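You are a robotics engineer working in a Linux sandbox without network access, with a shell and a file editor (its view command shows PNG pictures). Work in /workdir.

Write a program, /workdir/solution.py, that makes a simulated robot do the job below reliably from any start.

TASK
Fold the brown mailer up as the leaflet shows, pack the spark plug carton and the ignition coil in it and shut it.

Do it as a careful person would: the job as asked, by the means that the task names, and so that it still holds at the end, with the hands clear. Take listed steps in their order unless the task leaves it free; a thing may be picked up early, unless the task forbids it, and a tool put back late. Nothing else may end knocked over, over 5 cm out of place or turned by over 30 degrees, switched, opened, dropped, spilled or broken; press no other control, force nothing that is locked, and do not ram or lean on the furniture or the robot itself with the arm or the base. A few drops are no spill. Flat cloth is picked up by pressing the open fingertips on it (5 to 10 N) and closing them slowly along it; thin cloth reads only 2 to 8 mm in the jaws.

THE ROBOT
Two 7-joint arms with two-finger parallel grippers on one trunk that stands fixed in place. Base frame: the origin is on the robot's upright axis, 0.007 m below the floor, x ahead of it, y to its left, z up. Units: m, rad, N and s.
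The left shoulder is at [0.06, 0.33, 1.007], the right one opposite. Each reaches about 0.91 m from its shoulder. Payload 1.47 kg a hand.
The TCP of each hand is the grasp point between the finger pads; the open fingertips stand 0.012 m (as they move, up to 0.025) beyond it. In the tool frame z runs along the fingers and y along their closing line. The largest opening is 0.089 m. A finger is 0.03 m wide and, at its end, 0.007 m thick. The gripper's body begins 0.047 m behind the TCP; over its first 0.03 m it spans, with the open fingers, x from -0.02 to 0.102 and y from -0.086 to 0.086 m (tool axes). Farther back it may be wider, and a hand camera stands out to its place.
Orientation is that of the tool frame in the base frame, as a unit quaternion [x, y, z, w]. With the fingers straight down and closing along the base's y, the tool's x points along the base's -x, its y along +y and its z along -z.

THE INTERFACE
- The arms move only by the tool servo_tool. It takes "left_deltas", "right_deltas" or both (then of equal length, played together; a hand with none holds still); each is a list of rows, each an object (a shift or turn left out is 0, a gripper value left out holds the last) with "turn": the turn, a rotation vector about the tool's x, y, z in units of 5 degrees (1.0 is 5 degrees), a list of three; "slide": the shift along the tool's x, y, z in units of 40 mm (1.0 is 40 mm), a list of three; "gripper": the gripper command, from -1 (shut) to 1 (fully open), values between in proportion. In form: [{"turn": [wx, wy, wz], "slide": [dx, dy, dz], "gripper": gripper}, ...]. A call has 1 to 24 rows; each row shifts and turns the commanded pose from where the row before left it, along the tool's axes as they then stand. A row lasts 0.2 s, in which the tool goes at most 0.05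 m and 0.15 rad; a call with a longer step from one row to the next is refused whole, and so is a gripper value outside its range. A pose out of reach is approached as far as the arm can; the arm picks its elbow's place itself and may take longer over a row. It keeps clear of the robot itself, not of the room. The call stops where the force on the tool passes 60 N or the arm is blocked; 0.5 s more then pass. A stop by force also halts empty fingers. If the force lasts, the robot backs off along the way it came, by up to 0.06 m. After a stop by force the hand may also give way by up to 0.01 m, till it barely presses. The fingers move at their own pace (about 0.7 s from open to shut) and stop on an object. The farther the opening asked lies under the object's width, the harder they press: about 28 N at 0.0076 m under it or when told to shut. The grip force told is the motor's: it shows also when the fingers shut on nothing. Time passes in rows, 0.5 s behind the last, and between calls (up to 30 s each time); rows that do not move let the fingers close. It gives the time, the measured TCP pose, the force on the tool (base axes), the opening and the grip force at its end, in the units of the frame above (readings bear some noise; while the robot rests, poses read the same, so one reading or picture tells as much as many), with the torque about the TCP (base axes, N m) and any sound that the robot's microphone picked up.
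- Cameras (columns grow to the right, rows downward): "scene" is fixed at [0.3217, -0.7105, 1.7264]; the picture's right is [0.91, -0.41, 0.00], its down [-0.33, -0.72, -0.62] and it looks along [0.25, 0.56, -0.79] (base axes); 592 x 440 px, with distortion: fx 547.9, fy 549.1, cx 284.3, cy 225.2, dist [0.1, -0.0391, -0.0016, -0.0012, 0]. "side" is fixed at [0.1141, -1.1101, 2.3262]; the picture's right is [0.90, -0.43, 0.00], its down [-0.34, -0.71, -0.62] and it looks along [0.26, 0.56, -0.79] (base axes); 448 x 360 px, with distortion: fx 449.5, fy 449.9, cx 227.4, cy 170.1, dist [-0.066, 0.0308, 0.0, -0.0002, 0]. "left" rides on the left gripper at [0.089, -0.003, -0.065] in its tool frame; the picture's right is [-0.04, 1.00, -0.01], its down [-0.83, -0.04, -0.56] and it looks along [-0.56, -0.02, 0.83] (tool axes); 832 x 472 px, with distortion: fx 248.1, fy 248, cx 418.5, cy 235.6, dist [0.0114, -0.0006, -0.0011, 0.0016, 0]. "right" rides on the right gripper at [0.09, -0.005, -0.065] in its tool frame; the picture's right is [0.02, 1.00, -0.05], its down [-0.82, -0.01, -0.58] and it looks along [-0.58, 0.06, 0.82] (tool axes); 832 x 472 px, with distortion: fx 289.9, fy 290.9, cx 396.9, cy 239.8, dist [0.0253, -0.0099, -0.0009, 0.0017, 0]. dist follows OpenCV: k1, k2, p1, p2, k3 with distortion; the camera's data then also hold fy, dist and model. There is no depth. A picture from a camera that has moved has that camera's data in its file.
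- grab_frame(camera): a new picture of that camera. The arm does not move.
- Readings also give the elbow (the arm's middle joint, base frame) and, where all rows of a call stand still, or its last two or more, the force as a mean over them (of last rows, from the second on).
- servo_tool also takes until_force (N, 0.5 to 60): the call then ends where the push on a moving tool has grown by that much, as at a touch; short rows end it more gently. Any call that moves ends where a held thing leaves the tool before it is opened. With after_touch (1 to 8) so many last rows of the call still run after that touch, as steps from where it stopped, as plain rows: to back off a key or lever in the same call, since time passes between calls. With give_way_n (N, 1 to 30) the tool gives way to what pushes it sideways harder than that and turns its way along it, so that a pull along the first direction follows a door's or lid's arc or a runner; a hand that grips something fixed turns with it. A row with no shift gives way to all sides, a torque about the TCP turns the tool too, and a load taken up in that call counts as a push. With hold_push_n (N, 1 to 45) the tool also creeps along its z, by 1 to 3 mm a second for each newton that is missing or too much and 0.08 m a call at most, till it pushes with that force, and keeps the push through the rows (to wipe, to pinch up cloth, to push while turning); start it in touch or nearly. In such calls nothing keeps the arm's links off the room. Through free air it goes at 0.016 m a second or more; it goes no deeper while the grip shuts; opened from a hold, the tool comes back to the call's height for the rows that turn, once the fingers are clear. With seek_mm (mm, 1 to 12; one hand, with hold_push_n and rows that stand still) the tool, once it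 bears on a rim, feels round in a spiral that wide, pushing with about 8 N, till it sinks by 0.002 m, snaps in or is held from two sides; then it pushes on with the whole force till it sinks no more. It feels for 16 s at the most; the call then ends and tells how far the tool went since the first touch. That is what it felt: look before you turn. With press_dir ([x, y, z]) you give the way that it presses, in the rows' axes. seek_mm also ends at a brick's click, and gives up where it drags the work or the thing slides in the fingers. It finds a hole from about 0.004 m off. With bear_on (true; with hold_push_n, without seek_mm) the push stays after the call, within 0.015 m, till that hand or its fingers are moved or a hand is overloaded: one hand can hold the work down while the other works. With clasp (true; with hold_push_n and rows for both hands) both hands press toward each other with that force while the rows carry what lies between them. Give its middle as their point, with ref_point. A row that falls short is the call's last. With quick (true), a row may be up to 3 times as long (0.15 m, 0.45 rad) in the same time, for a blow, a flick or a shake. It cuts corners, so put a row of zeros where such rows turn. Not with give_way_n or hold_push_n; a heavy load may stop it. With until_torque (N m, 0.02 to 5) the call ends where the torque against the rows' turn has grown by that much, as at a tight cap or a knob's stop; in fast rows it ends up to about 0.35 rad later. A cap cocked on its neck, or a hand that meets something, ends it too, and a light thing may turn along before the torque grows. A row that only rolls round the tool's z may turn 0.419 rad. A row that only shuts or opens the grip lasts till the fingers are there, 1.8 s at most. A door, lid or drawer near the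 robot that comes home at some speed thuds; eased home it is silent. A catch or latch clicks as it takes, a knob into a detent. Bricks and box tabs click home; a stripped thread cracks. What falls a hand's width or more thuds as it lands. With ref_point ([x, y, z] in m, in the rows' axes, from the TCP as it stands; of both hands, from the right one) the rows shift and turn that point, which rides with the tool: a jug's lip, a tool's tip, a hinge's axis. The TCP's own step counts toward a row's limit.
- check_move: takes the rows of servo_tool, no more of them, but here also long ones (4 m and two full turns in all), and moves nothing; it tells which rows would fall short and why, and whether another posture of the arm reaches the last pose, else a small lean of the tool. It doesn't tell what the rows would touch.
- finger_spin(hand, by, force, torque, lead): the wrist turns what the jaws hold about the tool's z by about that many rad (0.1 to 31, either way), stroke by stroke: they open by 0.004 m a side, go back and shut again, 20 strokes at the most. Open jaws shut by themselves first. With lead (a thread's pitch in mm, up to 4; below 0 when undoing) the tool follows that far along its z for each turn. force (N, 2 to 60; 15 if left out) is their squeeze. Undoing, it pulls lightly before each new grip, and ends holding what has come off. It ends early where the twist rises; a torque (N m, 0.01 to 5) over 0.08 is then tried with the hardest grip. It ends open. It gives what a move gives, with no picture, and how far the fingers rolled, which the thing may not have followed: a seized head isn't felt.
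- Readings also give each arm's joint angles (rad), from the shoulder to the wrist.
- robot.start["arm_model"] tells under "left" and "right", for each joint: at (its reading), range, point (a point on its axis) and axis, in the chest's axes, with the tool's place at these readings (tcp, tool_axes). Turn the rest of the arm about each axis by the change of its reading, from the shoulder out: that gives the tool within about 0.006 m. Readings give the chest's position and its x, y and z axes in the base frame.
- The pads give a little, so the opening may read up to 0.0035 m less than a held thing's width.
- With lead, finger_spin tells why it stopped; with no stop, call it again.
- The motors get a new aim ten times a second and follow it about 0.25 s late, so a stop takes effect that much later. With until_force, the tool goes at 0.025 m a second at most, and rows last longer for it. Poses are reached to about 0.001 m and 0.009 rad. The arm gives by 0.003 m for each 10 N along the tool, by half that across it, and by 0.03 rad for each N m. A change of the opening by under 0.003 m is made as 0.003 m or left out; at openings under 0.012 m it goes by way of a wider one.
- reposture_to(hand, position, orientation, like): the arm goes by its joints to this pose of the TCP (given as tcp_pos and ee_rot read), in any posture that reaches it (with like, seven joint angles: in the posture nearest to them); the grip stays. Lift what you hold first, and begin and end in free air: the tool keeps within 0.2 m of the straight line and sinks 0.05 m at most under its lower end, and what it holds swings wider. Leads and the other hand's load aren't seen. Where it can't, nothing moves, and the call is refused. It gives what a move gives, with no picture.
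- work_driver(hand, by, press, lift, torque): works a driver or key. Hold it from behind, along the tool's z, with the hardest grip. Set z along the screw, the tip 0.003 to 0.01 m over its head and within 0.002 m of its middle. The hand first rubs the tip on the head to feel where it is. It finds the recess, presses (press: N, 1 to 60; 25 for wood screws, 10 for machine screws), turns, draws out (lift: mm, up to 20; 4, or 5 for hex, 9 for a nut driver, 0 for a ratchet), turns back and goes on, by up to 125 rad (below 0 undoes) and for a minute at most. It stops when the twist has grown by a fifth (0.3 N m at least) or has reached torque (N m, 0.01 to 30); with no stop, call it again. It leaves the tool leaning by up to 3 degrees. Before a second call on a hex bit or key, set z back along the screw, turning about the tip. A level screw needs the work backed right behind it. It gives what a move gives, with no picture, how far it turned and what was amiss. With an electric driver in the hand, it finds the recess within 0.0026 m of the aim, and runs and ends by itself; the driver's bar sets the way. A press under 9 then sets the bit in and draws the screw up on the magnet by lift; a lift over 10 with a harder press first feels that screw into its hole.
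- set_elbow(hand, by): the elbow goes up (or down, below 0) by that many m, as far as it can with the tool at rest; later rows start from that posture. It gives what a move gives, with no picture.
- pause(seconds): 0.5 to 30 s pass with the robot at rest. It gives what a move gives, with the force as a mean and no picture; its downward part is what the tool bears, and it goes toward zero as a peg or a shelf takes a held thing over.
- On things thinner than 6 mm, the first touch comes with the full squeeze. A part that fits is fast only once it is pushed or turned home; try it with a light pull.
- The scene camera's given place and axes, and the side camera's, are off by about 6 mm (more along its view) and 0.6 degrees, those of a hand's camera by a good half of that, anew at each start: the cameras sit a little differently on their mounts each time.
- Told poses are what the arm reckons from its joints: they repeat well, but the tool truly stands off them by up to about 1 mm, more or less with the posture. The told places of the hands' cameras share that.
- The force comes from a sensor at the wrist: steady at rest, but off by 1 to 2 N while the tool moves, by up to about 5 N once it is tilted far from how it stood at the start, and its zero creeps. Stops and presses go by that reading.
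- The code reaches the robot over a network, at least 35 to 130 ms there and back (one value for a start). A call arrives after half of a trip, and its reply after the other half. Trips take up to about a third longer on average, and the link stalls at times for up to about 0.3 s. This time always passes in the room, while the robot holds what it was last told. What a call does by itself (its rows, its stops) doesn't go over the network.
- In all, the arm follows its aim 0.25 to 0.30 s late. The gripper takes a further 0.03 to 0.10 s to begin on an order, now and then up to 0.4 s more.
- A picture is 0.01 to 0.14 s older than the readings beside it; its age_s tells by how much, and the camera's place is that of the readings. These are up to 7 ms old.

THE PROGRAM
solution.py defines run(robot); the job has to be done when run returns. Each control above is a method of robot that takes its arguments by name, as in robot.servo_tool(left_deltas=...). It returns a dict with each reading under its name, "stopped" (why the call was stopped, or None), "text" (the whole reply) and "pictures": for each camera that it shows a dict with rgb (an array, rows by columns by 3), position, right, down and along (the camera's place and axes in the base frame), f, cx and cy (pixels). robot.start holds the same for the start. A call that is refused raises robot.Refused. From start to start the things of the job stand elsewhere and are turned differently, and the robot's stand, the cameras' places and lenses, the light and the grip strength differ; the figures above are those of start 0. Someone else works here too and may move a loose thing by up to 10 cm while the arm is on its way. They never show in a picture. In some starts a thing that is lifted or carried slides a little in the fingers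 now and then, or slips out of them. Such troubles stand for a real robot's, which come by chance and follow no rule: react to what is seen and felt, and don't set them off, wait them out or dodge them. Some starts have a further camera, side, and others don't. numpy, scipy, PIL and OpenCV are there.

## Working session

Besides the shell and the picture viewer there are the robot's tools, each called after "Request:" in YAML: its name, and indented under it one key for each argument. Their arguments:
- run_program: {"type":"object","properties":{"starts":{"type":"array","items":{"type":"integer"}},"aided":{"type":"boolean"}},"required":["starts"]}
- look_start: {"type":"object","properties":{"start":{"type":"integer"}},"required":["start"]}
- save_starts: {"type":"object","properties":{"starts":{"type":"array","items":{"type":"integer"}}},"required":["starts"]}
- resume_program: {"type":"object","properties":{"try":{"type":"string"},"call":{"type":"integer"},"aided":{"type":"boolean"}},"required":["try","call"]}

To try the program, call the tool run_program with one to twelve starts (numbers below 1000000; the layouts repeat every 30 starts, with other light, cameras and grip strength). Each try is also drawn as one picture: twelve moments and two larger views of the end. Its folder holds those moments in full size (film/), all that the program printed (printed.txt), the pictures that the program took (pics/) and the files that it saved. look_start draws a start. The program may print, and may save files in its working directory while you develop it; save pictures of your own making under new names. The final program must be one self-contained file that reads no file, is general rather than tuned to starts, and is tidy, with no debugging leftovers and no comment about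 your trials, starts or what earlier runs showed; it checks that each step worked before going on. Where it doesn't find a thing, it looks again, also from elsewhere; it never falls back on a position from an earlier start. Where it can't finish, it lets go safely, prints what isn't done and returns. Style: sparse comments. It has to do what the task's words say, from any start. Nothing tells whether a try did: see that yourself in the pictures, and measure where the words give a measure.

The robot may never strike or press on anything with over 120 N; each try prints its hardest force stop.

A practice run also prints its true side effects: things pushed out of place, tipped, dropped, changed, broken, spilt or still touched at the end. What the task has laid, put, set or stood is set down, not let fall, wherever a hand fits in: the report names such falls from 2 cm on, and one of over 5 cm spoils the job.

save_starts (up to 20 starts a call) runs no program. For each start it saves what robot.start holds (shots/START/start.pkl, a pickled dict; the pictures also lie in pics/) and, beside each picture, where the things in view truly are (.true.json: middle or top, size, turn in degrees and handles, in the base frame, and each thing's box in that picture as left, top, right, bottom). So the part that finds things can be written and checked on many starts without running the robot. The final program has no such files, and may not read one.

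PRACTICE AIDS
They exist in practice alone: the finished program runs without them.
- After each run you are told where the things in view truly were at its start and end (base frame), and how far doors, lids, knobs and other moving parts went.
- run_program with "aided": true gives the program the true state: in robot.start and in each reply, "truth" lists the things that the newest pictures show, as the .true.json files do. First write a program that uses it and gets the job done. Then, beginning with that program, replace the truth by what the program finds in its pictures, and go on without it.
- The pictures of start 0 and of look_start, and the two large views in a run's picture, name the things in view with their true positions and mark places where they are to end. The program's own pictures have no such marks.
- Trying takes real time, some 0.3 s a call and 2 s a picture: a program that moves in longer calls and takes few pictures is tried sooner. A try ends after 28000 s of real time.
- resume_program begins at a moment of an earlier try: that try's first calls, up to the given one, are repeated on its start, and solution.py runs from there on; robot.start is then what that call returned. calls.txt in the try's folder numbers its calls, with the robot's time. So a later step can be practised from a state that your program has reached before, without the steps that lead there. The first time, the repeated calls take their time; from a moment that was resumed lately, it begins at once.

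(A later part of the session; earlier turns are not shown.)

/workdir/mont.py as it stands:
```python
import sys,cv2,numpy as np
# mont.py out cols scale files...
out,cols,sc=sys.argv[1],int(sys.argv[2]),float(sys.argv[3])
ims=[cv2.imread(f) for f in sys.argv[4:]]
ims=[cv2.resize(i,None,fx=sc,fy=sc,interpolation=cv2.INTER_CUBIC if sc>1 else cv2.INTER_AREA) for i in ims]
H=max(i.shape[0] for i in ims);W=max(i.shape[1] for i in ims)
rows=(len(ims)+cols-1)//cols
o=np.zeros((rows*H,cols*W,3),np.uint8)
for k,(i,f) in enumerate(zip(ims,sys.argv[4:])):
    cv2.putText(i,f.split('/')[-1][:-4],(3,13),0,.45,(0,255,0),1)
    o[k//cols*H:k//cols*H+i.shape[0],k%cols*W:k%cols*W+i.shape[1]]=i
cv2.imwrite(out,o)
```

```bash
cd /workdir && cat dev/m2_bench.py
```

```text
class Bench:
    """Finds the things on the table and moves them about."""

    def __init__(self, robot):
        self.hands = Hands(robot)
        self.mounts = {s: np.zeros(6) for s in NAME}
        self.tints, self.spans = dict.fromkeys(NAME), dict.fromkeys(NAME, .73)
        self.mailer, self.loose = Mailer(), set()
        self.items, self.packed, self.table = {}, {}, None

    def at(self, s, *args, **options):
        return self.box.pose(s, *args, **options)

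    def upright(self):
        return self.mailer['back'] > 45

    def views(self):
        hands = [self.hands.measured(s) for s in NAME]
        pictures = {s: self.hands.robot.grab_frame(camera=NAME[s])['pictures'][NAME[s]] for s in NAME}
        views = [View(pictures[s], self.mounts[s], self.tints[s], self.spans[s], hands) for s in NAME]
        self.tints = {s: view.tint for s, view in zip(NAME, views)}
        record(self, 'views', None)  #DBG
        return views

    def tour(self, shift=0):
        views = []
        for az, x, y in ((240, 540, 150), (190, 570, 190), (90, 530, 150), (0, 560, 150)):
            for s in NAME:
                self.hands.swing(s, np.r_[x, shift - s * y, 990 + 50 * self.upright(), s * (az - 90), 0, 0, 0])
            views += self.views()
        return views

    def survey(self, attempt):
        mailer = self.mailer
        views = self.tour(30 * attempt)
        mailer.update(x=550., y=0., z=742., yaw=0.)
        mailer.search(views[4:], 420, range(-270, 90, 5), 6)
        mailer.fit(views, dict(x=30, y=30, yaw=10, z=30), self.mounts.values(), (24, 14, 8, 4, 3))
        if not self.is_seen(views, 100, .04):
            raise Trouble('no flat mailer is to be seen')
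        self.box = mailer.frame()
        self.learn_colour(views)
        self.table = Table(views, mailer)
        self.items = self.table.find_items(views, mailer)
        self.mind_wall()
        mailer['z'] = np.mean([self.feel_table(s) for s in NAME])
        mailer.fit(views, dict(x=30, y=30, yaw=10), self.mounts.values())
        self.table = Table(views, mailer)
        self.items = self.table.find_items(views, mailer)

    def learn_colour(self, views):
        card = self.box.point(np.mgrid[-70:71:10, -100:251:10, 2:3].reshape(3, -1).T)
        for s in NAME:
            own = views[s == LEFT::2]
            level = np.nanmedian([sample(view.warmth, view.project(card)) for view in own])
            if level > .5:
                self.spans[s] *= level
                for view in own:
                    view.warmth /= level

    def mind_wall(self):
        self.hands.room = lambda points: self.table.length / 2 + self.table.across(points)
        self.hands.free_height = self.mailer['z'] + 125

    def free_spot(self, s, near, taken, clear):
        table = self.table
        ends, front = table.inside(table.GRID)
        reach = np.linalg.norm(table.GRID - SHOULDER[s], axis=-1)
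        short = np.max([clear - table.distance_from(taken), 110 - ends, 70 - front, 140 - table.room, reach - 660, 300 - reach], 0)
        cost = 50 * np.maximum(short, 0) + np.linalg.norm(table.GRID - table.site.point([s * near[0], near[1], 0])[:2], axis=-1)
        return table.GRID.reshape(-1, 2)[cost.argmin()]

    def feel_table(self, s):
        hands = self.hands
        taken = np.any([self.table.under(thing, 0) for thing in (self.mailer, *self.items.values())], 0)
        spot = self.free_spot(s, (230, 90), taken, 40)
        at = lambda z: np.r_[spot, self.mailer['z'] + z, 0, 0, 0, 0]
        hands.swing(s, at(150))
        hands.go(s, at(70))
        view = self.views()[s == LEFT]
        if sample(view.bare, view.project(at(0)[:3] + [[-15, 0, 0], [15, 0, 0]])).min() < .5:
            raise Trouble('something lies where the table was to be felt')
        hands.go(s, at(14))
        missed = hands.go(s, at(-14), speed=10, until_force=3)
        z = hands.measured(s)[2] + .3 * hands.read(s, 'wrist_force')[2]
        log('table', z, 'seen', self.mailer['z'])  #DBG
        hands.go(s, at(180))
        if missed:
            raise Trouble('the table top was not felt')
        return z

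    def is_seen(self, views, least, share):
        good, wrong = self.mailer.agreement(views)
        return good >= least and wrong <= 8 + share * good

    def look(self, *panels):
        """Brings the mailer's place and these panels' angles up to date, and tells how far it has moved."""
        mailer, views = self.mailer, self.views()
        before, self.seen, fits = dict(mailer), views, []
        for searching in (False, True):
            for tipped in (False, True)[:1 + (8 < before['back'] < 45 or 'back' in panels)]:
                mailer.update(before, tipped=tipped, back=min(before['back'], 25) if tipped else before['back'])
                if searching:
                    mailer.search(views, 140, range(-48, 49, 4))
                mailer.fit(views, dict.fromkeys(self.loose & {'back'}, 6) | dict(x=10, y=10, yaw=5), reaches=(14, 8, 5))
                for panel in panels:
                    mailer.measure(views, panel)
                mailer.fit(views, dict.fromkeys(self.loose, 3) | dict(x=5, y=5, yaw=3), reaches=(4, 3))
                fits.append((np.dot(mailer.agreement(views), (1, -2)) - 15 * searching, len(fits), dict(mailer)))
            mailer.update(max(fits)[2])
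            if self.is_seen(views, 30 - 22 * searching, .05 + .2 * searching):
                mailer['yaw'] = wrap(mailer['yaw'] + 90) - 90
                self.box = mailer.frame()
                return np.hypot(mailer['x'] - before['x'], mailer['y'] - before['y']) + 2 * abs(wrap(mailer['yaw'] - before['yaw']))
        mailer.update(before)
        raise Trouble('the mailer is not seen where it should be')

    def inspect(self, *panels):
        self.park()
        self.hands.move({s: [self.at(s, (145, -25, 255), 0, (28, 0))] for s in NAME})
        self.look(*panels)

    def confirm(self, within=12):
        if self.look() > within:
            raise Trouble('the mailer has moved')

    def parked(self, s, az=0):
        return self.at(s, (240, -10, 150), az, (10, 0))

    def park(self, worker=None, az=180):
        for s in NAME:
            self.hands.swing(s, self.parked(s, az * (s == worker)))

    def stand_back(self):
        site = self.table.site
        for s in NAME:
            self.hands.swing(s, site.pose(s, (290, np.clip(550 - site.origin[0], 40, 200), 200), 0, (18, 0)))

    def work_place(self, overhang, held_side=0):
        """The front wall is lifted where it overhangs the table's edge; the rest is done farther in."""
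        table, edge = self.table, self.table.site.origin
        ahead = lambda x, y: -table.across(table.site.point([x, y, 0]), 1)
        if overhang:
            depth = ahead(48, -110.6) - min(np.clip(edge[0] - 409, 31, 66), edge[0] - STAND - 38)
        else:
            supported = ahead(90, -56), ahead(-90, -56), ahead(190 * held_side, -48)
            depth = max(np.clip(550 - edge[0], 76, 260), max(supported) + 17)
        return np.r_[edge[:2] + depth * spin(table.frame.yaw)[:, 1], table.site.yaw]

    def find_items(self):
        for shift in (0, 60, -60):
            self.stand_back()
            self.items = self.table.find_items(self.tour(shift), self.mailer)
            if set(self.items) | set(self.packed) == set(SIZES):
                break
        self.stand_back()

    def strain(self, s, pose):
        """How much a pose lacks in reach, or in room toward the table's ends."""
        parts = pose[:3] + [[0, 0, -WRIST], [89, 0, -90], [0, 86, -80], [0, -86, -80]] @ axes(pose).T
        reach = np.linalg.norm(parts[0, :2] - SHOULDER[s])
        inward = pose[4:6] @ unit(SHOULDER[s] - pose[:2])
        twist = abs(pose[3] - bearing(pose[:2] - SHOULDER[s]))
        lacks = [reach - 690, 290 - reach, 3 * (inward - 12), 3 * (twist - 145), -70 - s * self.table.rightward(pose)]
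        return np.maximum(np.r_[lacks, [105, 45, 15, 15] - self.table.inside(parts)[0]], 0).sum()

    def grip_pose(self, s, centre, az, lean, gap):
        outward = bearing(centre - SHOULDER[s])
        z = self.mailer['z'] + 6.5 + 15 * abs(sin(lean[0])) + gap / 2 * abs(sin(lean[1]))
        return np.r_[centre, z, outward + wrap(az - outward), spin(az) @ lean, gap]

    def crowding(self, pose):
        """How many points of the mailer are in the way of a hand that comes to this pose."""
        x, y, z = ((self.mailer.placed(self.mailer.slab, self.mailer.rim) - pose[:3]) @ axes(pose)).T
        fingers = (abs(x) < 24) & (abs(y) < np.interp(-z, (30, 56), (58, 80))) & (z < 0)
        return np.sum(fingers | (abs(x - 28) < 100) & (abs(y) < 75) & (z < -62))

    def choose_grip(self, item):
        """The hand, the turn against the item, the lean, and the pose that they give."""
        options = [(s, by, (along, across)) for s in NAME for by in (0, 180) for along in range(-30, 31, 10) for across in (-12, 0, 12)]
        options = [(s, by, lean, self.grip_pose(s, item.place()[:2], item['yaw'] + by, lean, 50)) for s, by, lean in options]
        return min(options, key=lambda o: self.strain(o[0], o[3]) + 20 * self.crowding(o[3]) ** .5
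                   + .1 * abs(o[2][0] - 10) + abs(o[2][1]) + 4 * (o[2] != (10, 0)))

    def find(self, name):
        if name not in self.items:
            self.find_items()
        if name not in self.items:
            raise Trouble(f'the {name} is not to be seen')
        return self.items[name]

    def step_aside(self, s, distance):
        pose = self.hands.pose[s]
        x, y, z = self.box.local(pose[:3])
        if self.upright() and s * x < distance:
            self.hands.go(s, np.r_[self.box.point([s * distance, y, z]), pose[3:]], speed=150)

    def pick(self, name):
        hands, item = self.hands, self.find(name)
        del self.items[name]
        s, turned_by, lean, _ = self.choose_grip(item)
        at = lambda z, gap: self.grip_pose(s, item.place()[:2], item['yaw'] + turned_by, lean, gap) + [0, 0, z, 0, 0, 0, 0]
        x = s * self.box.local(item.frame().origin)[0]
        hands.swing(s, at(150, OPEN) + np.r_[spin(self.box.yaw)[:, 0] * s * max(265 - x, 0) * self.upright(), 0, 0, 0, 0, 0])
        hands.go(s, at(140, OPEN))
        views = self.views()
        hands.go(s, at(55, OPEN))
        views += self.views()
        item.fit(views, dict(x=10, y=10, yaw=10, length=5, width=4, height=2))
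        good, wrong = item.agreement(views)
        log('item', name, np.array(list(item.values())), good, wrong, s, lean)  #DBG
        if good < 25 or wrong > .4 * good:
            raise Trouble(f'the {name} has moved')
        width = item['width'] + 14 * (name == 'coil')
        wide = min(width + 26, OPEN)
        hands.go(s, at(32, wide))
        if not hands.go(s, at(0, wide), until_force=6):
            raise Trouble(f'the fingers came down on the {name}')
        for gap in np.arange(width + 3, 12, -3.1):
            hands.go(s, np.r_[hands.pose[s][:6], gap], settle=1)
            if hands.read(s, 'grip_force') > 6:
                break
        else:
            raise Trouble(f'the {name} is not between the fingers')
        log('grip', gap, hands.measured(s)[6], hands.read(s, 'grip_force'))  #DBG
        hands.carrying = True
        hands.go(s, hands.raised(s, 36), speed=80)
        self.step_aside(s, 265)
        return s, item, lean

    def set_down(self, s, pose):
        hands = self.hands
        for _ in range(3):
            hands.go(s, pose - [0, 0, 2, 0, 0, 0, 0], speed=20, until_force=4)
            if hands.pose[s][2] < pose[2] + 4 or hands.read(s, 'wrist_force')[2] > 3:
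                break
        hands.carrying = False
        hands.go(s, hands.pose[s] + [0, 0, 0, 0, 0, 0, 13], settle=2)
        hands.go(s, hands.raised(s, 75), speed=100)

    def move_aside(self, name, taken):
        s, item, lean = self.pick(name)
        self.put_aside(s, name, item, lean, taken)

    def put_aside(self, s, name, item, lean, taken):
        hands = self.hands
        taken = np.any([taken] + [self.table.under(other, 20) for other in self.items.values()], 0)
        spot = self.free_spot(s, (340, 150), taken, 75)
        at = lambda az, lean: self.grip_pose(s, spot, az, lean, hands.pose[s][6])
        az = min(range(0, 360, 15), key=lambda az: self.strain(s, at(az, lean)) + self.strain(s, at(az, (10, 0)))
                 + .02 * abs(at(az, lean)[3] - hands.pose[s][3]))
        pose = np.r_[spot, hands.pose[s][2], at(az, lean)[3:]]
        hands.go(s, pose, pose - [0, 0, 24, 0, 0, 0, 0], speed=120)
        self.set_down(s, hands.raised(s, -12))
        hands.go(s, hands.raised(s, 100))
        item.update(x=spot[0] * 1., y=spot[1] * 1., yaw=az * 1.)
        self.items[name] = item
        self.stand_back()

    def swept(self, plan):
        """The part of the table that the pushes and the folding need."""
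        table, ghost = self.table, Mailer(z=0)
        taken = np.zeros(table.GRID.shape[:2], np.uint8)
        areas = [(place, strip(-x, x, y, y)) for x, y in ((275, 45), (205, 60), (170, 125), (140, 500))
                 for place in np.linspace(self.work_place(True), self.work_place(False), 6)[-1 if x > 205 else 0:]]
        for _, push, places in plan:
            for place in places:
                ghost.update(x=place[0], y=place[1], yaw=place[2])
                taken |= ghost.covers(table.cells, taken.shape)
                areas.append((place, push.tip + turned(np.array(strip(-25, 25, *[push.gap / 2 + 15] * 2)), push.heading)))
        for place, corners in areas:
            cv2.fillConvexPoly(taken, np.int32(table.cells(carried(place, corners))), 1)
        return taken > 0

    def push(self, s, push, count):
        hands, mailer = self.hands, self.mailer

        def way():
            places = push.places(mailer.place()[None])[0, :count]
            tips = carried(places, push.tip)
            az = places[:, 2] + push.heading
            az -= 180 * round((az.mean() - bearing(tips.mean(0) - SHOULDER[s])) / 180)
            poses = [np.r_[tip, mailer['z'] - 1.3, a, 0, 0, push.gap] for tip, a in zip(tips, az)]
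            return [poses[0] - np.r_[7 * spin(places[0, 2] + push.heading)[:, 0], 0, 0, 0, 0, 0]] + poses

        above = lambda z: way()[0] + [0, 0, z, 0, 0, 0, 0]
        hands.swing(s, above(135))
        hands.go(s, above(50))
        if self.look() < 8:
            hands.go(s, above(9))
            hands.go(s, *way(), until_force=14)
            mailer.update(zip(('x', 'y', 'yaw'), push.places(mailer.place()[None])[0, count - 1]))
        hands.go(s, hands.raised(s, 100))

    def place_blank(self):
        goal = self.work_place(True)
        for done in range(20):
            self.stand_back()
            self.look()
            gone = [name for name, item in self.items.items() if np.dot(item.agreement(self.seen), (1, -1)) < -5]
            if gone or done == 0 and len(self.items) < len(SIZES):
                self.find_items()
                self.look()
            there = misplacement(self.mailer.place(), goal) < 1
            plan = [] if there else plan_pushes(self.mailer.place(), goal, self.table, self.mailer['back'] < 3)
            log('plan', [(s, p.point.tolist(), np.round(w[-1]).tolist()) for s, p, w in plan[:1]], len(plan))  #DBG
            taken = self.swept(plan)
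            in_way = [name for name, item in self.items.items() if (self.table.under(item, 14) & taken).any()]
            if in_way:
                self.move_aside(in_way[0], taken | self.table.under(self.mailer, 0))
            elif there:
                return
            elif plan:
                self.push(*plan[0][:2], len(plan[0][2]))
            else:
                break
        raise Trouble('the flat mailer could not be brought to the table\'s edge')
```

```bash
cd /workdir && cat dev/m1_sight.py; cat lg.py; cat final.py
```

```text
def mirrored(half):
    return half + [(-x, y) for x, y in half[::-1]]


def strip(x0, x1, y0, y1):
    return [(x0, -y0), (x1, -y1), (x1, y1), (x0, y0)]


def cut_pattern():
    """Each panel of the flat mailer: the panel it hangs on, its hinge's foot, and its outline."""
    panels = {'base': (None, None, strip(-89.5, 89.5, 56.2, 56.2)),
              'front': ('base', (0, -56.2), mirrored([(5, -101), (11, -110.6), (86.7, -110.6), (86.7, -56.2)])),
              'back': ('base', (0, 56.2), mirrored([(86.7, 56.2), (86.7, 110.6)])),
              'lid': ('back', (0, 110.6), mirrored([(80, 110.6), (80, 220.3)])),
              'tuck': ('lid', (0, 220.3), mirrored([(75, 220.3), (75, 250), (72, 259), (65, 266), (55, 270)]))}
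    ear = np.array([(86.7, 58.7), (138, 60.2), (138, 92.5), (112.7, 107), (86.7, 108.5)])
    wing = [(80, 112), (93, 117), (107, 130), (119, 147), (125, 159), (125, 199), (80, 215.5)]
    for s in NAME:
        for name, parent, hinge, outline in (
                ('front ear', 'front', 86.7, ear[::-1] * (1, -1)), ('back ear', 'back', 86.7, ear),
                ('outer', 'base', 89.5, strip(89.5, 144, 56.2, 56.2)), ('top', ('outer', s), 144, strip(144, 150, 54, 54)),
                ('inner', ('top', s), 150, strip(150, 202, 53.5, 51)), ('wing', 'lid', 80, wing)):
            panels[name, s] = parent, (s * hinge, 0), (np.array(outline) * (s, 1))[::s]
    return panels


def along_outline(outline, spacing):
    """Points on a counter-clockwise outline, with their outward normals."""
    outline = np.array(outline, float)
    points, normals = [], []
    for a, b in zip(outline, np.roll(outline, -1, 0)):
        count = round(np.linalg.norm(b - a) / spacing)
        points += [a + (b - a) * (i + .5) / count for i in range(count)]
        normals += [spin(-90) @ unit(b - a)] * count
    return np.reshape(points, (-1, 2)), np.reshape(normals, (-1, 2))


PANELS = cut_pattern()
SIZES = {'carton': dict(length=88., width=26., height=26.), 'coil': dict(length=60., width=35., height=14.)}


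class View:
    """A picture. Its warmth is 0 on the table, about 1 on brown card and 2 on yellow."""

    def __init__(self, picture, mount, tint, span, hands):
        self.picture, self.mount = picture, mount
        self.light = np.log(cv2.GaussianBlur(np.float32(picture['rgb']), (0, 0), .8) + 6)
        red, _, blue = np.moveaxis(self.light, -1, 0)
        hidden = np.any([Hand(pose).covers(self.project, red.shape) for pose in hands], 0)
        smooth = np.where(hidden, np.nan, cv2.blur(red - blue, (9, 9)))
        self.tint = np.median(smooth[smooth < np.nanpercentile(smooth, 3) + .1]) if tint is None else tint
        table = abs(smooth - self.tint) < .07
        warmth = (red - blue - self.tint) / span
        self.dark = np.median(blue[table] if table.mean() > .01 else blue) - blue
        self.bare = np.where(hidden, np.nan, (cv2.blur(warmth, (3, 3)) < .2) & (self.dark < .9))
        self.warmth = np.where(hidden, np.nan, warmth)

    def camera(self):
        told = np.array([self.picture[k] for k in ('right', 'down', 'along')])
        return np.array(self.picture['position']) * 1000 + self.mount[:3] @ told, turn(self.mount[3:]) @ told

    def project(self, points):
        place, R = self.camera()
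        x, y, z = np.moveaxis((points - place) @ R.T, -1, 0)
        z = np.where(z > .42 * np.hypot(x, y), z, np.nan)
        x, y = x / z, y / z
        c = self.picture
        r = np.minimum(x * x + y * y, 1.3 * (c['cx'] ** 2 + c['cy'] ** 2) / c['f'] ** 2)
        k1, k2, p1, p2, k3 = c['dist']
        return np.stack([c['cx'] + c['f'] * (x * k + 2 * p1 * x * y + p2 * (r + 2 * x * x)),
                         c['cy'] + c['fy'] * (y * k + 2 * p2 * x * y + p1 * (r + 2 * y * y))], -1)


def sample(image, pixels, outside=np.nan):
    pixels = np.nan_to_num(pixels, nan=-9)
    return ndimage.map_coordinates(image, [pixels[..., 1], pixels[..., 0]], order=1, cval=outside)


class Shape(dict):
    """Flat slabs whose places follow from the named values; it is fitted by its outline against the table."""

    def set_outlines(self, outlines, spacing):
        self.outlines = [np.array(o, float) for o in outlines]
        rims = [along_outline(o, spacing) for o in outlines]
        self.slab = np.concatenate([[i] * len(p) for i, (p, _) in enumerate(rims)]).astype(int)
        self.rim, self.outward = (np.pad(np.vstack(a), ((0, 0), (0, 1))) for a in zip(*rims))

    def place(self):
        return np.array([self['x'], self['y'], self['yaw']])

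    def frame(self):
        return Frame([self['x'], self['y'], self['z']], self['yaw'])

    def placed(self, slab, points):
        A, shift = self.slabs()
        return np.einsum('nij,nj->ni', A[slab], points) + shift[slab]

    def covers(self, project, size):
        mask = np.zeros(size, np.uint8)
        for outline, A, shift in zip(self.outlines, *self.slabs()):
            pixels = project(np.vstack([outline @ A[:, :2].T + shift + z * A[:, 2] for z in (-.5, .5)]))
            pixels = pixels[np.isfinite(pixels[:, 0])]
            if len(pixels):
                cv2.fillConvexPoly(mask, cv2.convexHull(np.int32(pixels.round())), 1)
        return mask

    def outline_in(self, view):
        A = self.slabs()[0][self.slab]
        sight = view.camera()[0] - self.placed(self.slab, self.rim)
        outward = np.einsum('nij,nj->ni', A, self.outward)
        face = -.5 * np.sign((sight * outward).sum(1) * (sight * A[:, :, 2]).sum(1))
        rim = self.rim + np.outer(face, [0, 0, 1])
        points = self.placed(self.slab, rim)
        pixels = view.project(points)
        normal = (view.project(points + 1e-4 * np.cross(outward, A[:, :, 2])) - pixels) @ spin(90)
        normal *= (np.sign((normal * (view.project(points + 1e-3 * outward) - pixels)).sum(1))
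                   / np.linalg.norm(normal, axis=1))[:, None]
        return rim, pixels, normal

    def silhouette(self, view):
        rim, pixels, normal = self.outline_in(view)
        keep = sample(np.float32(self.covers(view.project, view.bare.shape)), pixels + 5 * normal) < .1
        return self.slab[keep], rim[keep], pixels[keep], normal[keep]

    def edges(self, view, reach):
        slab, rim, pixels, normal = self.silhouette(view)
        image, way = self.shows(view), np.arange(-reach, reach + 1.)
        level = sample(image, pixels[:, None] + way[:, None] * normal[:, None]) - .5
        far = np.where((level[:, :-1] > 0) & (level[:, 1:] <= 0), abs(way[1:] - .5), np.inf)
        i, k = np.arange(len(far)), far.argmin(1)
        found = pixels + normal * (way[k] + level[i, k] / (level[i, k] - level[i, k + 1] + 1e-9))[:, None]
        good = np.isfinite(far[i, k]) & (sample(image, found - 3 * normal) > .6) & (sample(view.bare, found + 4 * normal) > .5)
        wrong = ~good & (sample(view.bare, pixels - 3 * normal) > .5)
        return slab[good], rim[good], found[good], normal[good], wrong.sum()

    def agreement(self, views):
        """How many outline points the pictures confirm, and how many they contradict."""
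        edges = [self.edges(view, 3) for view in views]
        return sum(len(e[0]) for e in edges), sum(e[4] for e in edges)

    def fit(self, views, spreads, mounts=(), reaches=(14, 8, 4, 3)):
        free = [(self, key, spread) for key, spread in spreads.items()]
        free += [(mount, i, 3 if i < 3 else .4) for mount in mounts for i in range(6)]
        gone = np.zeros(len(free))
        for reach in reaches:
            edges = [self.edges(view, reach) for view in views]

            def misses():
                return np.concatenate([((view.project(self.placed(*e[:2])) - e[2]) * e[3]).sum(1) for view, e in zip(views, edges)])

            miss, slopes, step = misses(), [], np.zeros(len(free))
            for owner, key, spread in free:
                owner[key] += 1e-3 * spread
                slopes.append(np.nan_to_num(misses() - miss) * 1e3)
                owner[key] -= 1e-3 * spread
            slopes = np.array(slopes)
            for _ in range(5):
                weighted = slopes * .2 / (1 + ((miss + step @ slopes) * 3 / reach) ** 2)
                step = -np.linalg.solve(weighted @ slopes.T + np.eye(len(free)), weighted @ miss + gone)
            for (owner, key, spread), change in zip(free, step):
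                owner[key] += change * spread
            gone += step

    def search(self, views, reach, turns, cell=4):
        """Tries every shift within reach at each of these turns, and takes the best."""
        n, start, best = int(reach / cell), dict(self), (-np.inf,)
        wide = n + 320 // cell
        grid = np.stack(np.meshgrid(*[np.arange(-wide, wide + 1) * cell] * 2, [0], indexing='ij'), -1)[:, :, 0]
        layers = {}
        for yaw in start['yaw'] + np.array(turns):
            self['yaw'], score = yaw, np.zeros((2 * n + 1,) * 2)
            for view in views:
                slab, rim, _, normal = self.silhouette(view)
                points = self.placed(slab, rim) - self.frame().origin
                for side in (-1, 1):
                    for x, y, z in np.int32(((points + side * 7 * normal @ view.camera()[1][:2]) / cell).round()):
                        if (view, z) not in layers:
                            pixels = view.project(grid + self.frame().origin + [0, 0, z * cell])
                            layers[view, z] = sample((self.shows(view) > .65) - np.nan_to_num(view.bare), pixels, 0)
                        score -= side * layers[view, z][wide + x - n:wide + x + n + 1, wide + y - n:wide + y + n + 1]
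            best = max(best, (score.max(), yaw, *np.unravel_index(score.argmax(), score.shape)))
        self.update(yaw=best[1], x=start['x'] + (best[2] - n) * cell, y=start['y'] + (best[3] - n) * cell)


class Hand(Shape):
    """The fingers, their linkage and the gripper's body."""

    def __init__(self, pose):
        self.pose, half = pose, pose[6] / 2
        finger = [(half - 1, 1), (half + 8, 1), (half + 15, -10), (half + 16, -45), (half - 1, -45)]
        link = [(half, -40), (half + 16, -36), (half + 36, -56), (half / 2 + 50, -75), (half / 2 + 48, -100), (12, -100)]
        body = mirrored([(55, -88), (60, -100), (60, -120), (60, -320)])
        self.outlines = [np.array(o) * (s, 1.) for o in (finger, link) for s in NAME] + [np.array(body)]

    def slabs(self):
        R = axes(self.pose)
        return [R[:, [1, 2, 0]] * [1, 1, width] for width in (33, 33, 33, 33, 84)], self.pose[:3] + np.outer([0, 0, 0, 0, -14], R[:, 0])


class Mailer(Shape):
    def __init__(self, **values):
        super().__init__(dict.fromkeys(PANELS, 0.), tipped=False, **values)
        self.set_outlines([outline for _, _, outline in PANELS.values()], 5)
        self.joins = np.array([[cv2.pointPolygonTest(np.float32(outline), point[:2], False) > 0 for outline in self.outlines]
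                               for point in self.rim + .5 * self.outward])
        self.known = None

    def shows(self, view):
        return view.warmth

    def slabs(self):
        if self.known != self:
            R = turn([0, 0, self['yaw']]) @ turn([-self['back'] * self['tipped'], 0, 0])
            places = {None: (R, self.frame().point([0, 56.2, 1.2]) - 56.2 * R[:, 1])}
            for name, (parent, hinge, _) in PANELS.items():
                R, shift = places[parent]
                if hinge:
                    foot = np.r_[hinge, 0]
                    fold = turn(self[name] * unit([foot[1], -foot[0], 0]))
                    R, shift = R @ fold, shift + R @ (foot - fold @ foot)
                places[name] = R, shift
            self.known = dict(self)
            self.places = np.array([places[n][0] * [1, 1, 2.4] for n in PANELS]), np.array([places[n][1] for n in PANELS])
        return self.places

    def hides(self, eye, points):
        hidden = np.zeros(len(points), bool)
        for outline, A, shift in zip(self.outlines, *self.slabs()):
            start, ends = np.linalg.solve(A, eye - shift), np.linalg.solve(A, (points - shift).T).T
            crossing = (start + (ends - start) * start[2] / (start[2] - ends[:, 2:]))[:, :2]
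            hidden |= (ends[:, 2] * np.sign(start[2]) < -.5) & ((crossing > outline.min(0)) & (crossing < outline.max(0))).all(1)
        return hidden

    def sharpness(self, view):
        """For each point on a cut or folded edge, up to 1 where the picture shows an edge there and -1 where it doesn't."""
        rim, pixels, normal = self.outline_in(view)
        across = pixels[:, None] + np.arange(-2.5, 3)[:, None] * normal[:, None]
        light = np.mean([[sample(colour, across + along * (normal @ spin(90))[:, None]) for colour in np.moveaxis(view.light, -1, 0)]
                         for along in (-3, 0, 3)], 0)
        step = (abs(light[..., 3:] - light[..., :-3]) * [.7, 1, .7]).max((0, 2))
        card = abs(sample(view.warmth, pixels - 4 * normal) - 1)
        score = (step - .1) / (step + .1) - np.clip(4 * card - 2, 0, 1)
        faces = self.slabs()[0][:, :, 2] / 2.4
        flush = (self.joins & (faces[self.slab] @ faces.T > cos(25))).any(1)
        return np.nan_to_num(score) * ~(flush | self.hides(view.camera()[0], self.placed(self.slab, rim)))

    def measure(self, views, panel):
        angles, scores, expected = np.arange(-26. * ('ear' in panel[0]), 116, 2), [], self[panel]
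        for self[panel] in angles:
            scores.append(sum(self.sharpness(view).sum() for view in views) - .03 * abs(self[panel] - expected))
        self[panel] = angles[np.argmax(ndimage.gaussian_filter1d(scores, 1))]
        return angles, np.array(scores)  #DBG


class Item(Shape):
    def __init__(self, **values):
        super().__init__(values)
        self.set_outlines([strip(-.5, .5, .5, .5)], 1 / 14)

    def shows(self, view):
        return 2.2 * view.warmth + .6 * np.clip(view.dark - .25, 0, 1)

    def slabs(self):
        size = [self['length'], self['width'], self['height']]
        return (turn([0, 0, self['yaw']]) * size)[None], self.frame().point([[0, 0, size[2] / 2]])


class Table:
    """A map of the table top. Its frame stands on the middle of the front edge, with y pointing inward."""
    CELL = 3
    GRID = np.stack(np.meshgrid(np.arange(0, 1400, CELL), np.arange(-1000, 1200, CELL)), -1)

    def __init__(self, views, mailer):
        bare = self.plans(views, mailer['z'], lambda view: view.bare)
        top = ndimage.binary_opening(np.nansum(bare, 0) > .5 * np.isfinite(bare).sum(0), iterations=4)
        parts, _ = ndimage.label(top | self.under(mailer, 15))
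        top &= parts == sample(parts, self.cells(mailer.frame().origin[None]))
        middle, size, yaw = cv2.minAreaRect(np.float32(self.GRID[top]))
        quarters = round((yaw + 90) / 90)
        self.length, self.depth = np.roll(size, quarters)
        self.frame = Frame([*middle, mailer['z']], yaw - 90 * quarters)
        self.frame.origin = self.frame.point([0, -self.depth / 2, 0])
        self.site = self.choose_site()

    def choose_site(self):
        """The spot on the front edge to work at; it is square to the robot where the table stands far askew."""
        skew = self.frame.yaw + 90
        skew *= abs(skew) > 15
        across = np.clip(self.across(np.array([500, 0])), 530 * cos(skew) - self.length / 2, self.length / 2 - 465 * cos(skew))
        return Frame(self.frame.point([across, 0, 0]), self.frame.yaw - skew)

    def cells(self, points):
        return (points[..., :2] - self.GRID[0, 0]) / self.CELL

    def plans(self, views, z, image):
        points = np.dstack([self.GRID, np.full(self.GRID.shape[:2], z)])
        return np.array([sample(image(view), view.project(points)) for view in views])

    def under(self, shape, margin):
        return self.distance_from(shape.covers(self.cells, self.GRID.shape[:2])) <= margin

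    def distance_from(self, mask):
        return cv2.distanceTransform(np.uint8(mask == 0), cv2.DIST_L2, 5) * self.CELL

    def across(self, points, axis=0):
        return (points[..., :2] - self.frame.origin[:2]) @ spin(self.frame.yaw)[:, axis]

    def rightward(self, points):
        return (points[..., :2] - self.site.origin[:2]) @ spin(self.site.yaw)[:, 0]

    def inside(self, points):
        """How far points lie from the table's nearer end, and behind its front edge."""
        return self.length / 2 - abs(self.across(points)), self.across(points, 1)

    def find_items(self, views, mailer):
        bare = self.plans(views, mailer['z'] + 6, lambda view: view.bare * (view.dark < .75))
        yellow = np.nansum(self.plans(views, mailer['z'] + 12, lambda view: np.sign(view.warmth - 1.3)), 0) > 0
        ends, front = self.inside(self.GRID)
        taken = (np.fmax.reduce(bare) < .5) & (ends > 0) & (front > 0) & (front < self.depth) & ~self.under(mailer, 4)
        parts, count = ndimage.label(ndimage.binary_opening(taken, iterations=2))
        items, fixed = {}, np.zeros_like(taken)
        for part in sorted((parts == i for i in range(1, count + 1)), key=np.sum):
            (x, y), size, yaw = cv2.minAreaRect(np.float32(self.GRID[part]))
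            if max(size) > 135:
                fixed |= part & (ends > 60)
            elif max(size) > 35 and min(size) > 15 and min(self.inside(np.array([x, y]))) > 20:
                name = 'carton' if yellow[part].mean() > .3 else 'coil'
                item = Item(x=x, y=y, z=mailer['z'], yaw=yaw + 90 * (size[1] > size[0]), **SIZES[name])
                item.fit(views, dict(x=20, y=20, yaw=20, length=8, width=4, height=2), reaches=(8, 5, 3))
                item.score = np.dot(item.agreement(views), (1, -1))
                if item.score > (items[name].score if name in items else 15):
                    items[name] = item
        self.room = self.distance_from(fixed)
        return items
"""lg.py [n|dirs]: compact logs; hides good looks (V=1 shows more)"""
import sys,glob,re,os
a=sys.argv[1:] or ['1']; V=os.environ.get('V')
ds=sorted(glob.glob('/workdir/runs/%03d_*'%int(a[0]))) if a[0].isdigit() else ['/workdir/runs/'+d for d in a]
os.system('date +%T')
for d in ds:
    print('\n==',d[14:],end=' ')
    for l in open(d+'/log.txt'):
        l=l.strip(); m=re.match(r'look (\d+) (\d+)/(\d+) \d+ off \[(.*?)\] (\S+)',l)
        if m:
            o=[abs(float(x)) for x in m[4].split(',')+[m[5]]]
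            if max(o[0],o[1]-4*(o[2]>10),o[3])<3 and int(m[3])<15 and int(m[2])>40: continue
            l=l[:l.index(']')+6]
        if not V and (l.startswith(('plan','holds','table','item','grip','front over','b92','b120','back over','side up','dragged','wing over','lid 72')) ): continue
        if 'click' in l: print('ck%d'%l.count('click'),end=' ')
        elif l.startswith('measure'): print(l[8:],end=' ')
        elif l.startswith('STAGE'): w=l.split(); print(f'S{w[1]}'+(f' c{w[-3]}' if V else ''),end=' ')
        else: print('|',re.sub(r"[\[\]',()]",'',l)[:200],end=' | ')
"""builds the clean solution.py"""
import py_compile
s=''.join(open(f'/workdir/dev/{f}.py').read() for f in ('m0_motion','m1_sight','m1b_push','m2_bench','m3_fold','m4_run'))
s=''.join(l for l in s.splitlines(True) if '#DBG' not in l)
open('/workdir/solution.py','w').write(s); py_compile.compile('/workdir/solution.py',doraise=True); print(len(s.splitlines()),'lines')
```

```bash
cd /workdir && sed -n 1,60p runs/054_start116/log.txt | cut -c1-220
```

```text
STAGE 0 find the mailer call 0 t 0.0
table 738.5 seen 734.9
table 739.1 seen 734.9
STAGE 1 crease the back wall call 32 t 49.1
   look 0 343/1 36 off [-0.1, 0.5, 0.0] -0.4  
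   look 0 343/0 56 off [-0.2, 0.2, 0.0] -0.4  
plan [(np.int64(1), [-172.0, -52.5], [592.0, -46.0, -49.0])] 3
   look 1 206/0 61 off [0.5, 0.9, 0.0] -0.2  
   look 17 372/0 68 off [-0.2, 0.4, 0.0] 0.3  
   look 0 374/0 88 off [-0.3, 0.5, 0.0] 0.3  
plan [(np.int64(-1), [-104.0, 206.7], [585.0, -119.0, -46.0])] 3
item coil [620.3, -321.0, 738.8, 97.4, 61.3, 36.9, 13.8] 97 2 1 (10, 0)
grip 41.5 43.7 18.2
   look 0 371/0 115 off [-0.3, 0.3, 0.0] 0.3  
plan [(np.int64(-1), [-104.0, 206.7], [586.0, -118.0, -46.0])] 3
   look 1 265/0 120 off [-1.0, 0.5, 0.0] 0.2  
   look 6 329/1 127 off [-0.8, 0.7, 0.0] -0.7  
plan [(np.int64(1), [203.5, 0.0], [511.0, 31.0, -63.0])] 2
   look 2 202/0 132 off [0.5, 1.3, 0.0] -0.4  
   look 8 279/0 139 off [0.2, 0.4, 0.0] 0.5  
plan [(np.int64(-1), [-125, 179], [511.0, 4.0, -85.0])] 1
   look 0 209/0 144 off [0.6, 0.4, 0.0] 0.5  
   look 5 288/0 151 off [-0.0, 0.3, 0.0] -0.1  
plan [] 0
   look 1 230/0 156 off [-0.7, 0.1, 0.0] -0.2  
   look 2 152/0 161 off [-0.0, -0.1, 0.0] -0.0  
   look 2 374/0 171 off [1.1, 3.9, 22.0] -0.3 23 bw=23
   measure bw 23/23
STAGE 2 fold the front wall call 171 t 264.9
   look 1 222/0 176 off [0.3, 4.4, 22.0] -0.3 23 
   look 2 85/0 181 off [-1.6, 0.1, 0.0] -0.2  
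   front over 186 off [-1.4, 2.1, 0.0] 0.8  fw=148 lfe=-28 rfe=-28
   look 5 380/0 193 off [0.3, 3.7, 21.0] -0.2 22 fw=88 lfe=-13 rfe=-13
   measure fw 86/88
STAGE 3 fold the back wall call 193 t 311.1
   look 1 196/0 198 off [-0.5, 3.6, 21.0] -0.0 22 
   look 2 79/2 203 off [-1.6, -0.7, 0.0] -0.1  
   b92 207 off [-1.9, -2.7, 0.0] -2.1  bw=79 l=14
   look 9 207/6 212 off [0.3, 0.6, 0.0] 0.4  bw=34 l=1
   look 1 115/6 217 off [-0.7, 0.6, 0.0] 0.3  
   b120 220 off [-1.7, 0.7, 15.0] 0.3 7 l=8 llw=-5 low=2 lwt=5 tf=-6
   back over 224 off [-7.4, 17.2, 0.0] 4.3  bw=78 fw=121 l=105 llw=-1 low=0 lwt=-0
LOOKFAIL 233
FAILED 233 the mailer is not seen where it should be
   failed 234 off [-7.4, 17.2, 0.0] 4.3  l=68 tf=-0
STAGE 3' fold the back wall call 236 t 389.1
   look 28 86/0 238 off [0.5, -0.1, 0.0] 0.0  
   measure bw 96
   measure l 2
   look 3 460/40 243 off [-0.2, -1.8, 0.0] 0.4  
   measure bw 0
   measure l 116/68
   look 52 149/3 248 off [-2.0, 0.5, 0.0] 0.2  bw=48 fw=88
FAILED 248 the mailer has moved
   failed 249 off [-2.0, 0.5, 0.0] 0.2  
STAGE 3'' fold the back wall call 259 t 428.2
   look 2 125/2 261 off [-0.2, -0.1, 0.0] 0.4  
   measure bw 110
   measure l 12/68
   look 1 470/94 266 off [0.5, -0.4, 0.0] 0.3  
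```

```bash
cd /workdir && awk '$1>=195 && $1<=232' runs/054_start116/trace.txt | cut -c1-200; cat pics.py; grep -h "b120\|b92" runs/05[34]_*/log.txt | cut -c1-130
```

```text
195 318.1 l tip -240.1 -10.0 148.8 | err -0.1 -0.0 -1.2 -0 -0 0 | F 0.1 0.3 0.7 | w 0.0 | q 0.1 -0.1 0.0 2.4 0.2 0.9 1.7 | el 0.33  R
196 320.7 l tip -32.1 14.2 89.1 | err -0.6 0.2 0.7 -0 0 0 | F 0.5 0.2 0.1 | w 0.0 | q 0.3 0.3 0.2 2.0 0.2 0.7 2.0 | el 0.28  
199 322.9 l tip -31.6 14.7 38.6 | err -0.2 0.7 0.2 0 0 0 | F 0.4 0.3 0.2 | w 0.0 | q 0.3 0.4 0.2 2.1 0.3 0.5 2.0 | el 0.27  
200 326.4 l tip -31.0 14.9 6.1 | err 0.5 0.9 10.7 0 0 0 | F 0.2 -0.0 0.9 | w 0.0 | q 0.3 0.5 0.2 2.1 0.3 0.5 2.0 | el 0.26 STOP 
201 328.1 l tip -31.0 14.9 5.6 | err -0.1 -0.1 -0.5 -0 -1 0 | F -1.8 -4.8 27.0 | w 0.0 | q 0.3 0.5 0.2 2.1 0.3 0.4 2.0 | el 0.26  
204 331.7 r tip 124.3 247.7 49.7 | err -0.7 -0.4 0.7 -0 -0 -0 | F -1.1 -1.6 -0.3 | w 0.0 | q -0.1 1.1 0.3 1.1 0.8 0.9 -2.1 | el -0.33  
205 337.2 r tip 61.4 71.0 187.5 | err 3.4 2.5 0.7 -0 -1 -0 | F 0.2 5.2 -2.3 | w 0.0 | q -0.1 0.4 0.3 1.8 0.8 1.1 -1.9 | el -0.33  
208 339.4 r tip 66.5 225.2 79.3 | err 0.6 -0.3 -0.0 0 0 -0 | F -0.9 -1.2 -0.5 | w 0.0 | q 0.0 1.0 0.3 1.2 0.8 0.9 -2.0 | el -0.31  
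209 341.7 l tip -35.8 12.4 132.1 | err -3.5 -4.0 -10.4 0 1 -0 | F 0.2 0.4 0.2 | w 0.0 | q 0.4 0.2 0.2 2.0 0.2 0.8 2.0 | el 0.28  
210 343.1 l tip -171.2 -4.6 88.5 | err 0.1 -0.6 0.6 0 -0 0 | F 0.4 0.6 0.1 | w 63.9 | q 0.2 0.1 0.1 2.3 0.3 0.7 1.7 | el 0.31  
213 344.7 l tip -170.9 -5.1 12.6 | err 0.4 -1.1 -0.3 -0 0 -0 | F 0.7 0.0 -0.1 | w 63.9 | q 0.2 0.3 0.1 2.3 0.4 0.5 1.6 | el 0.30  
214 346.5 l tip -170.9 -3.7 5.7 | err 0.4 0.3 10.8 0 0 -0 | F -0.0 -0.4 1.8 | w 63.9 | q 0.2 0.3 0.1 2.3 0.4 0.5 1.6 | el 0.30 STOP 
215 348.2 l tip -171.0 -3.9 4.5 | err -0.1 -0.2 -1.2 0 -0 -0 | F 0.1 -3.8 27.9 | w 68.5 | q 0.2 0.3 0.1 2.3 0.4 0.4 1.6 | el 0.30  
218 351.6 r tip 51.5 -14.7 177.7 | err 9.5 2.3 5.2 -0 -1 0 | F 11.0 -2.8 8.9 | w 0.0 | q -0.1 0.1 0.4 2.2 1.0 1.0 -2.0 | el -0.32  
221 356.0 r tip 38.4 39.4 56.1 | err -1.6 7.7 15.8 -0 -1 -1 | F 1.5 0.9 21.3 | w 0.0 | q 0.5 0.6 0.1 1.7 0.0 0.9 0.4 | el -0.24  
222 357.3 r tip 38.1 45.9 53.7 | err -1.9 20.8 33.5 -0 -4 -1 | F 3.8 9.5 39.0 | w 0.0 | q 0.5 0.6 0.1 1.7 -0.0 0.9 0.5 | el -0.24  
225 370.4 r tip 61.9 125.8 51.0 | err 1.9 0.8 1.0 0 0 0 | F 1.0 0.5 2.0 | w 0.0 | q 0.2 0.7 0.2 1.5 0.2 0.9 0.2 | el -0.27  
226 372.9 r tip 241.0 -10.9 150.6 | err 1.0 -0.9 0.6 -0 -0 -0 | F -0.0 -0.1 0.5 | w 0.0 | q -0.0 0.1 0.1 2.1 0.2 0.9 -0.1 | el -0.32  
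227 373.9 l tip -174.0 -9.1 51.1 | err -2.0 -5.9 -90.0 0 0 0 | F 0.6 0.2 -0.3 | w 63.5 | q 0.2 0.2 0.1 2.4 0.3 0.6 1.7 | el 0.30 STOP 
228 375.1 l tip -172.5 -3.4 141.3 | err -0.5 -0.2 0.2 0 0 0 | F 0.3 0.6 -0.1 | w 63.5 | q 0.2 0.0 0.1 2.3 0.3 0.8 1.7 | el 0.32  
229 377.8 r tip 240.5 -9.3 149.8 | err 0.5 0.7 -0.2 0 0 -0 | F -0.0 -0.4 0.3 | w 0.0 | q 0.0 0.1 0.1 2.1 0.2 1.0 1.5 | el -0.32  R
230 379.2 l tip -240.0 -10.4 149.8 | err -0.0 -0.4 -0.2 0 0 0 | F 0.5 0.5 0.1 | w 0.0 | q 0.1 -0.1 -0.0 2.3 0.2 0.9 1.6 | el 0.33  
231 380.9 r tip 145.6 -24.5 255.2 | err 0.6 0.5 0.2 -0 -0 -0 | F -0.3 -0.5 0.5 | w 0.0 | q 0.1 -0.1 0.1 2.0 0.5 1.2 1.4 | el -0.32  
231 380.9 l tip -144.5 -25.2 255.4 | err 0.5 -0.2 0.4 0 -0 0 | F 0.5 0.2 -0.1 | w 0.0 | q 0.2 -0.2 -0.0 2.2 0.5 1.1 1.6 | el 0.33  
"""pics.py scale cols run:call ...: montage of the pictures taken at these calls"""
from lib import *
fs=[]
for a in sys.argv[3:]:
    d,k=a.split(':'); c0=records(d)[0]['call']
    calls=[int(l.split()[0]) for l in open(f'runs/{d}/calls.txt') if 'grab_frame' in l and int(l.split()[0])>c0]
    fs+=[files(d)[calls.index(int(c))] for c in k.split(',')]
os.system('python3 mont.py /tmp/m.png %s %s '%(sys.argv[2],sys.argv[1])+' '.join(fs))
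   b92 200 off [-0.9, -0.5, 0.2] -2.6  bw=80 l=12
   b120 213 off [1.6, 1.8, 0.2] -0.1  bw=111 l=8
   b92 155 off [-0.8, -1.9, 0.3] -2.2  bw=80 l=12
   b120 168 off [0.1, 0.5, 0.3] -0.0  bw=111 l=8
   b92 168 off [-1.4, -1.3, 0.4] -3.6  bw=80 l=13
   b120 181 off [1.8, 0.9, 0.4] -0.1  bw=111 l=8
   b92 128 off [-1.6, -1.2, -0.3] -2.4  bw=81 l=12
   b120 141 off [-1.4, 0.1, -0.3] 0.3  bw=111 l=8
   b92 242 off [-2.1, -1.4, 0.0] -2.1  bw=80 l=12
   b120 255 off [0.0, 0.4, 0.0] -0.0  bw=111 l=8
   b92 152 off [-1.4, -1.0, -0.2] -2.3  bw=81 l=12
   b120 165 off [0.2, 0.0, -0.2] 0.1  bw=111 l=8
   b92 152 off [-0.3, -1.5, -0.2] -2.4  bw=80 l=13
   b120 165 off [0.2, 0.6, -0.2] -0.3  bw=111 l=8
   b92 190 off [-1.6, -0.7, -0.1] -2.5  bw=80 l=12
   b120 203 off [0.8, 0.8, -0.1] 0.1  bw=111 l=8
   b92 177 off [-1.6, -2.8, -0.6] -2.5  bw=80 l=12
   b120 190 off [-0.5, -0.8, -0.6] -0.6  bw=111 l=8
   b92 191 off [-0.2, -3.4, -0.3] -2.5  bw=79 l=13
   b120 204 off [-0.3, -0.5, -0.3] -0.0  bw=111 l=8
   b92 129 off [-1.1, -0.8, 0.0] -2.6  bw=80 l=12
   b120 142 off [-1.0, -0.2, 0.0] -0.1  l=8
   b92 142 off [0.1, -2.5, -0.3] -0.9  bw=82 l=10
   b120 155 off [2.5, -0.9, -0.3] 0.2  bw=111 l=8
   b92 207 off [-1.9, -2.7, 0.0] -2.1  bw=79 l=14
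   b120 220 off [-1.7, 0.7, 15.0] 0.3 7 l=8 llw=-5 low=2 lwt=5 tf=-6
   b92 224 off [-1.5, -2.1, -0.2] -1.6  bw=81 l=11
   b120 237 off [0.8, 0.5, -0.2] 0.1  bw=111 l=8
   b92 224 off [-1.9, -0.9, 0.4] -1.5  bw=81 l=12
   b120 237 off [0.9, -0.1, 0.4] -0.1  l=8
   b92 189 off [-2.7, -2.5, 0.9] -1.4  bw=79 l=13
   b120 202 off [-0.0, 1.5, 0.9] 0.7  bw=111 l=8
   b92 198 off [-1.0, -1.9, -0.2] -1.2  bw=81 l=11
   b120 211 off [1.1, 1.0, -0.2] 0.7  l=8
   b92 128 off [-1.6, -0.8, 0.2] -2.3  bw=80 l=12
   b120 141 off [-0.4, 0.4, 0.2] 0.2  bw=111 l=8
```

```bash
cd /workdir && python3 pics.py 1 2 054_start116:206,207,219,220 && echo ok
```

```text
ok
```

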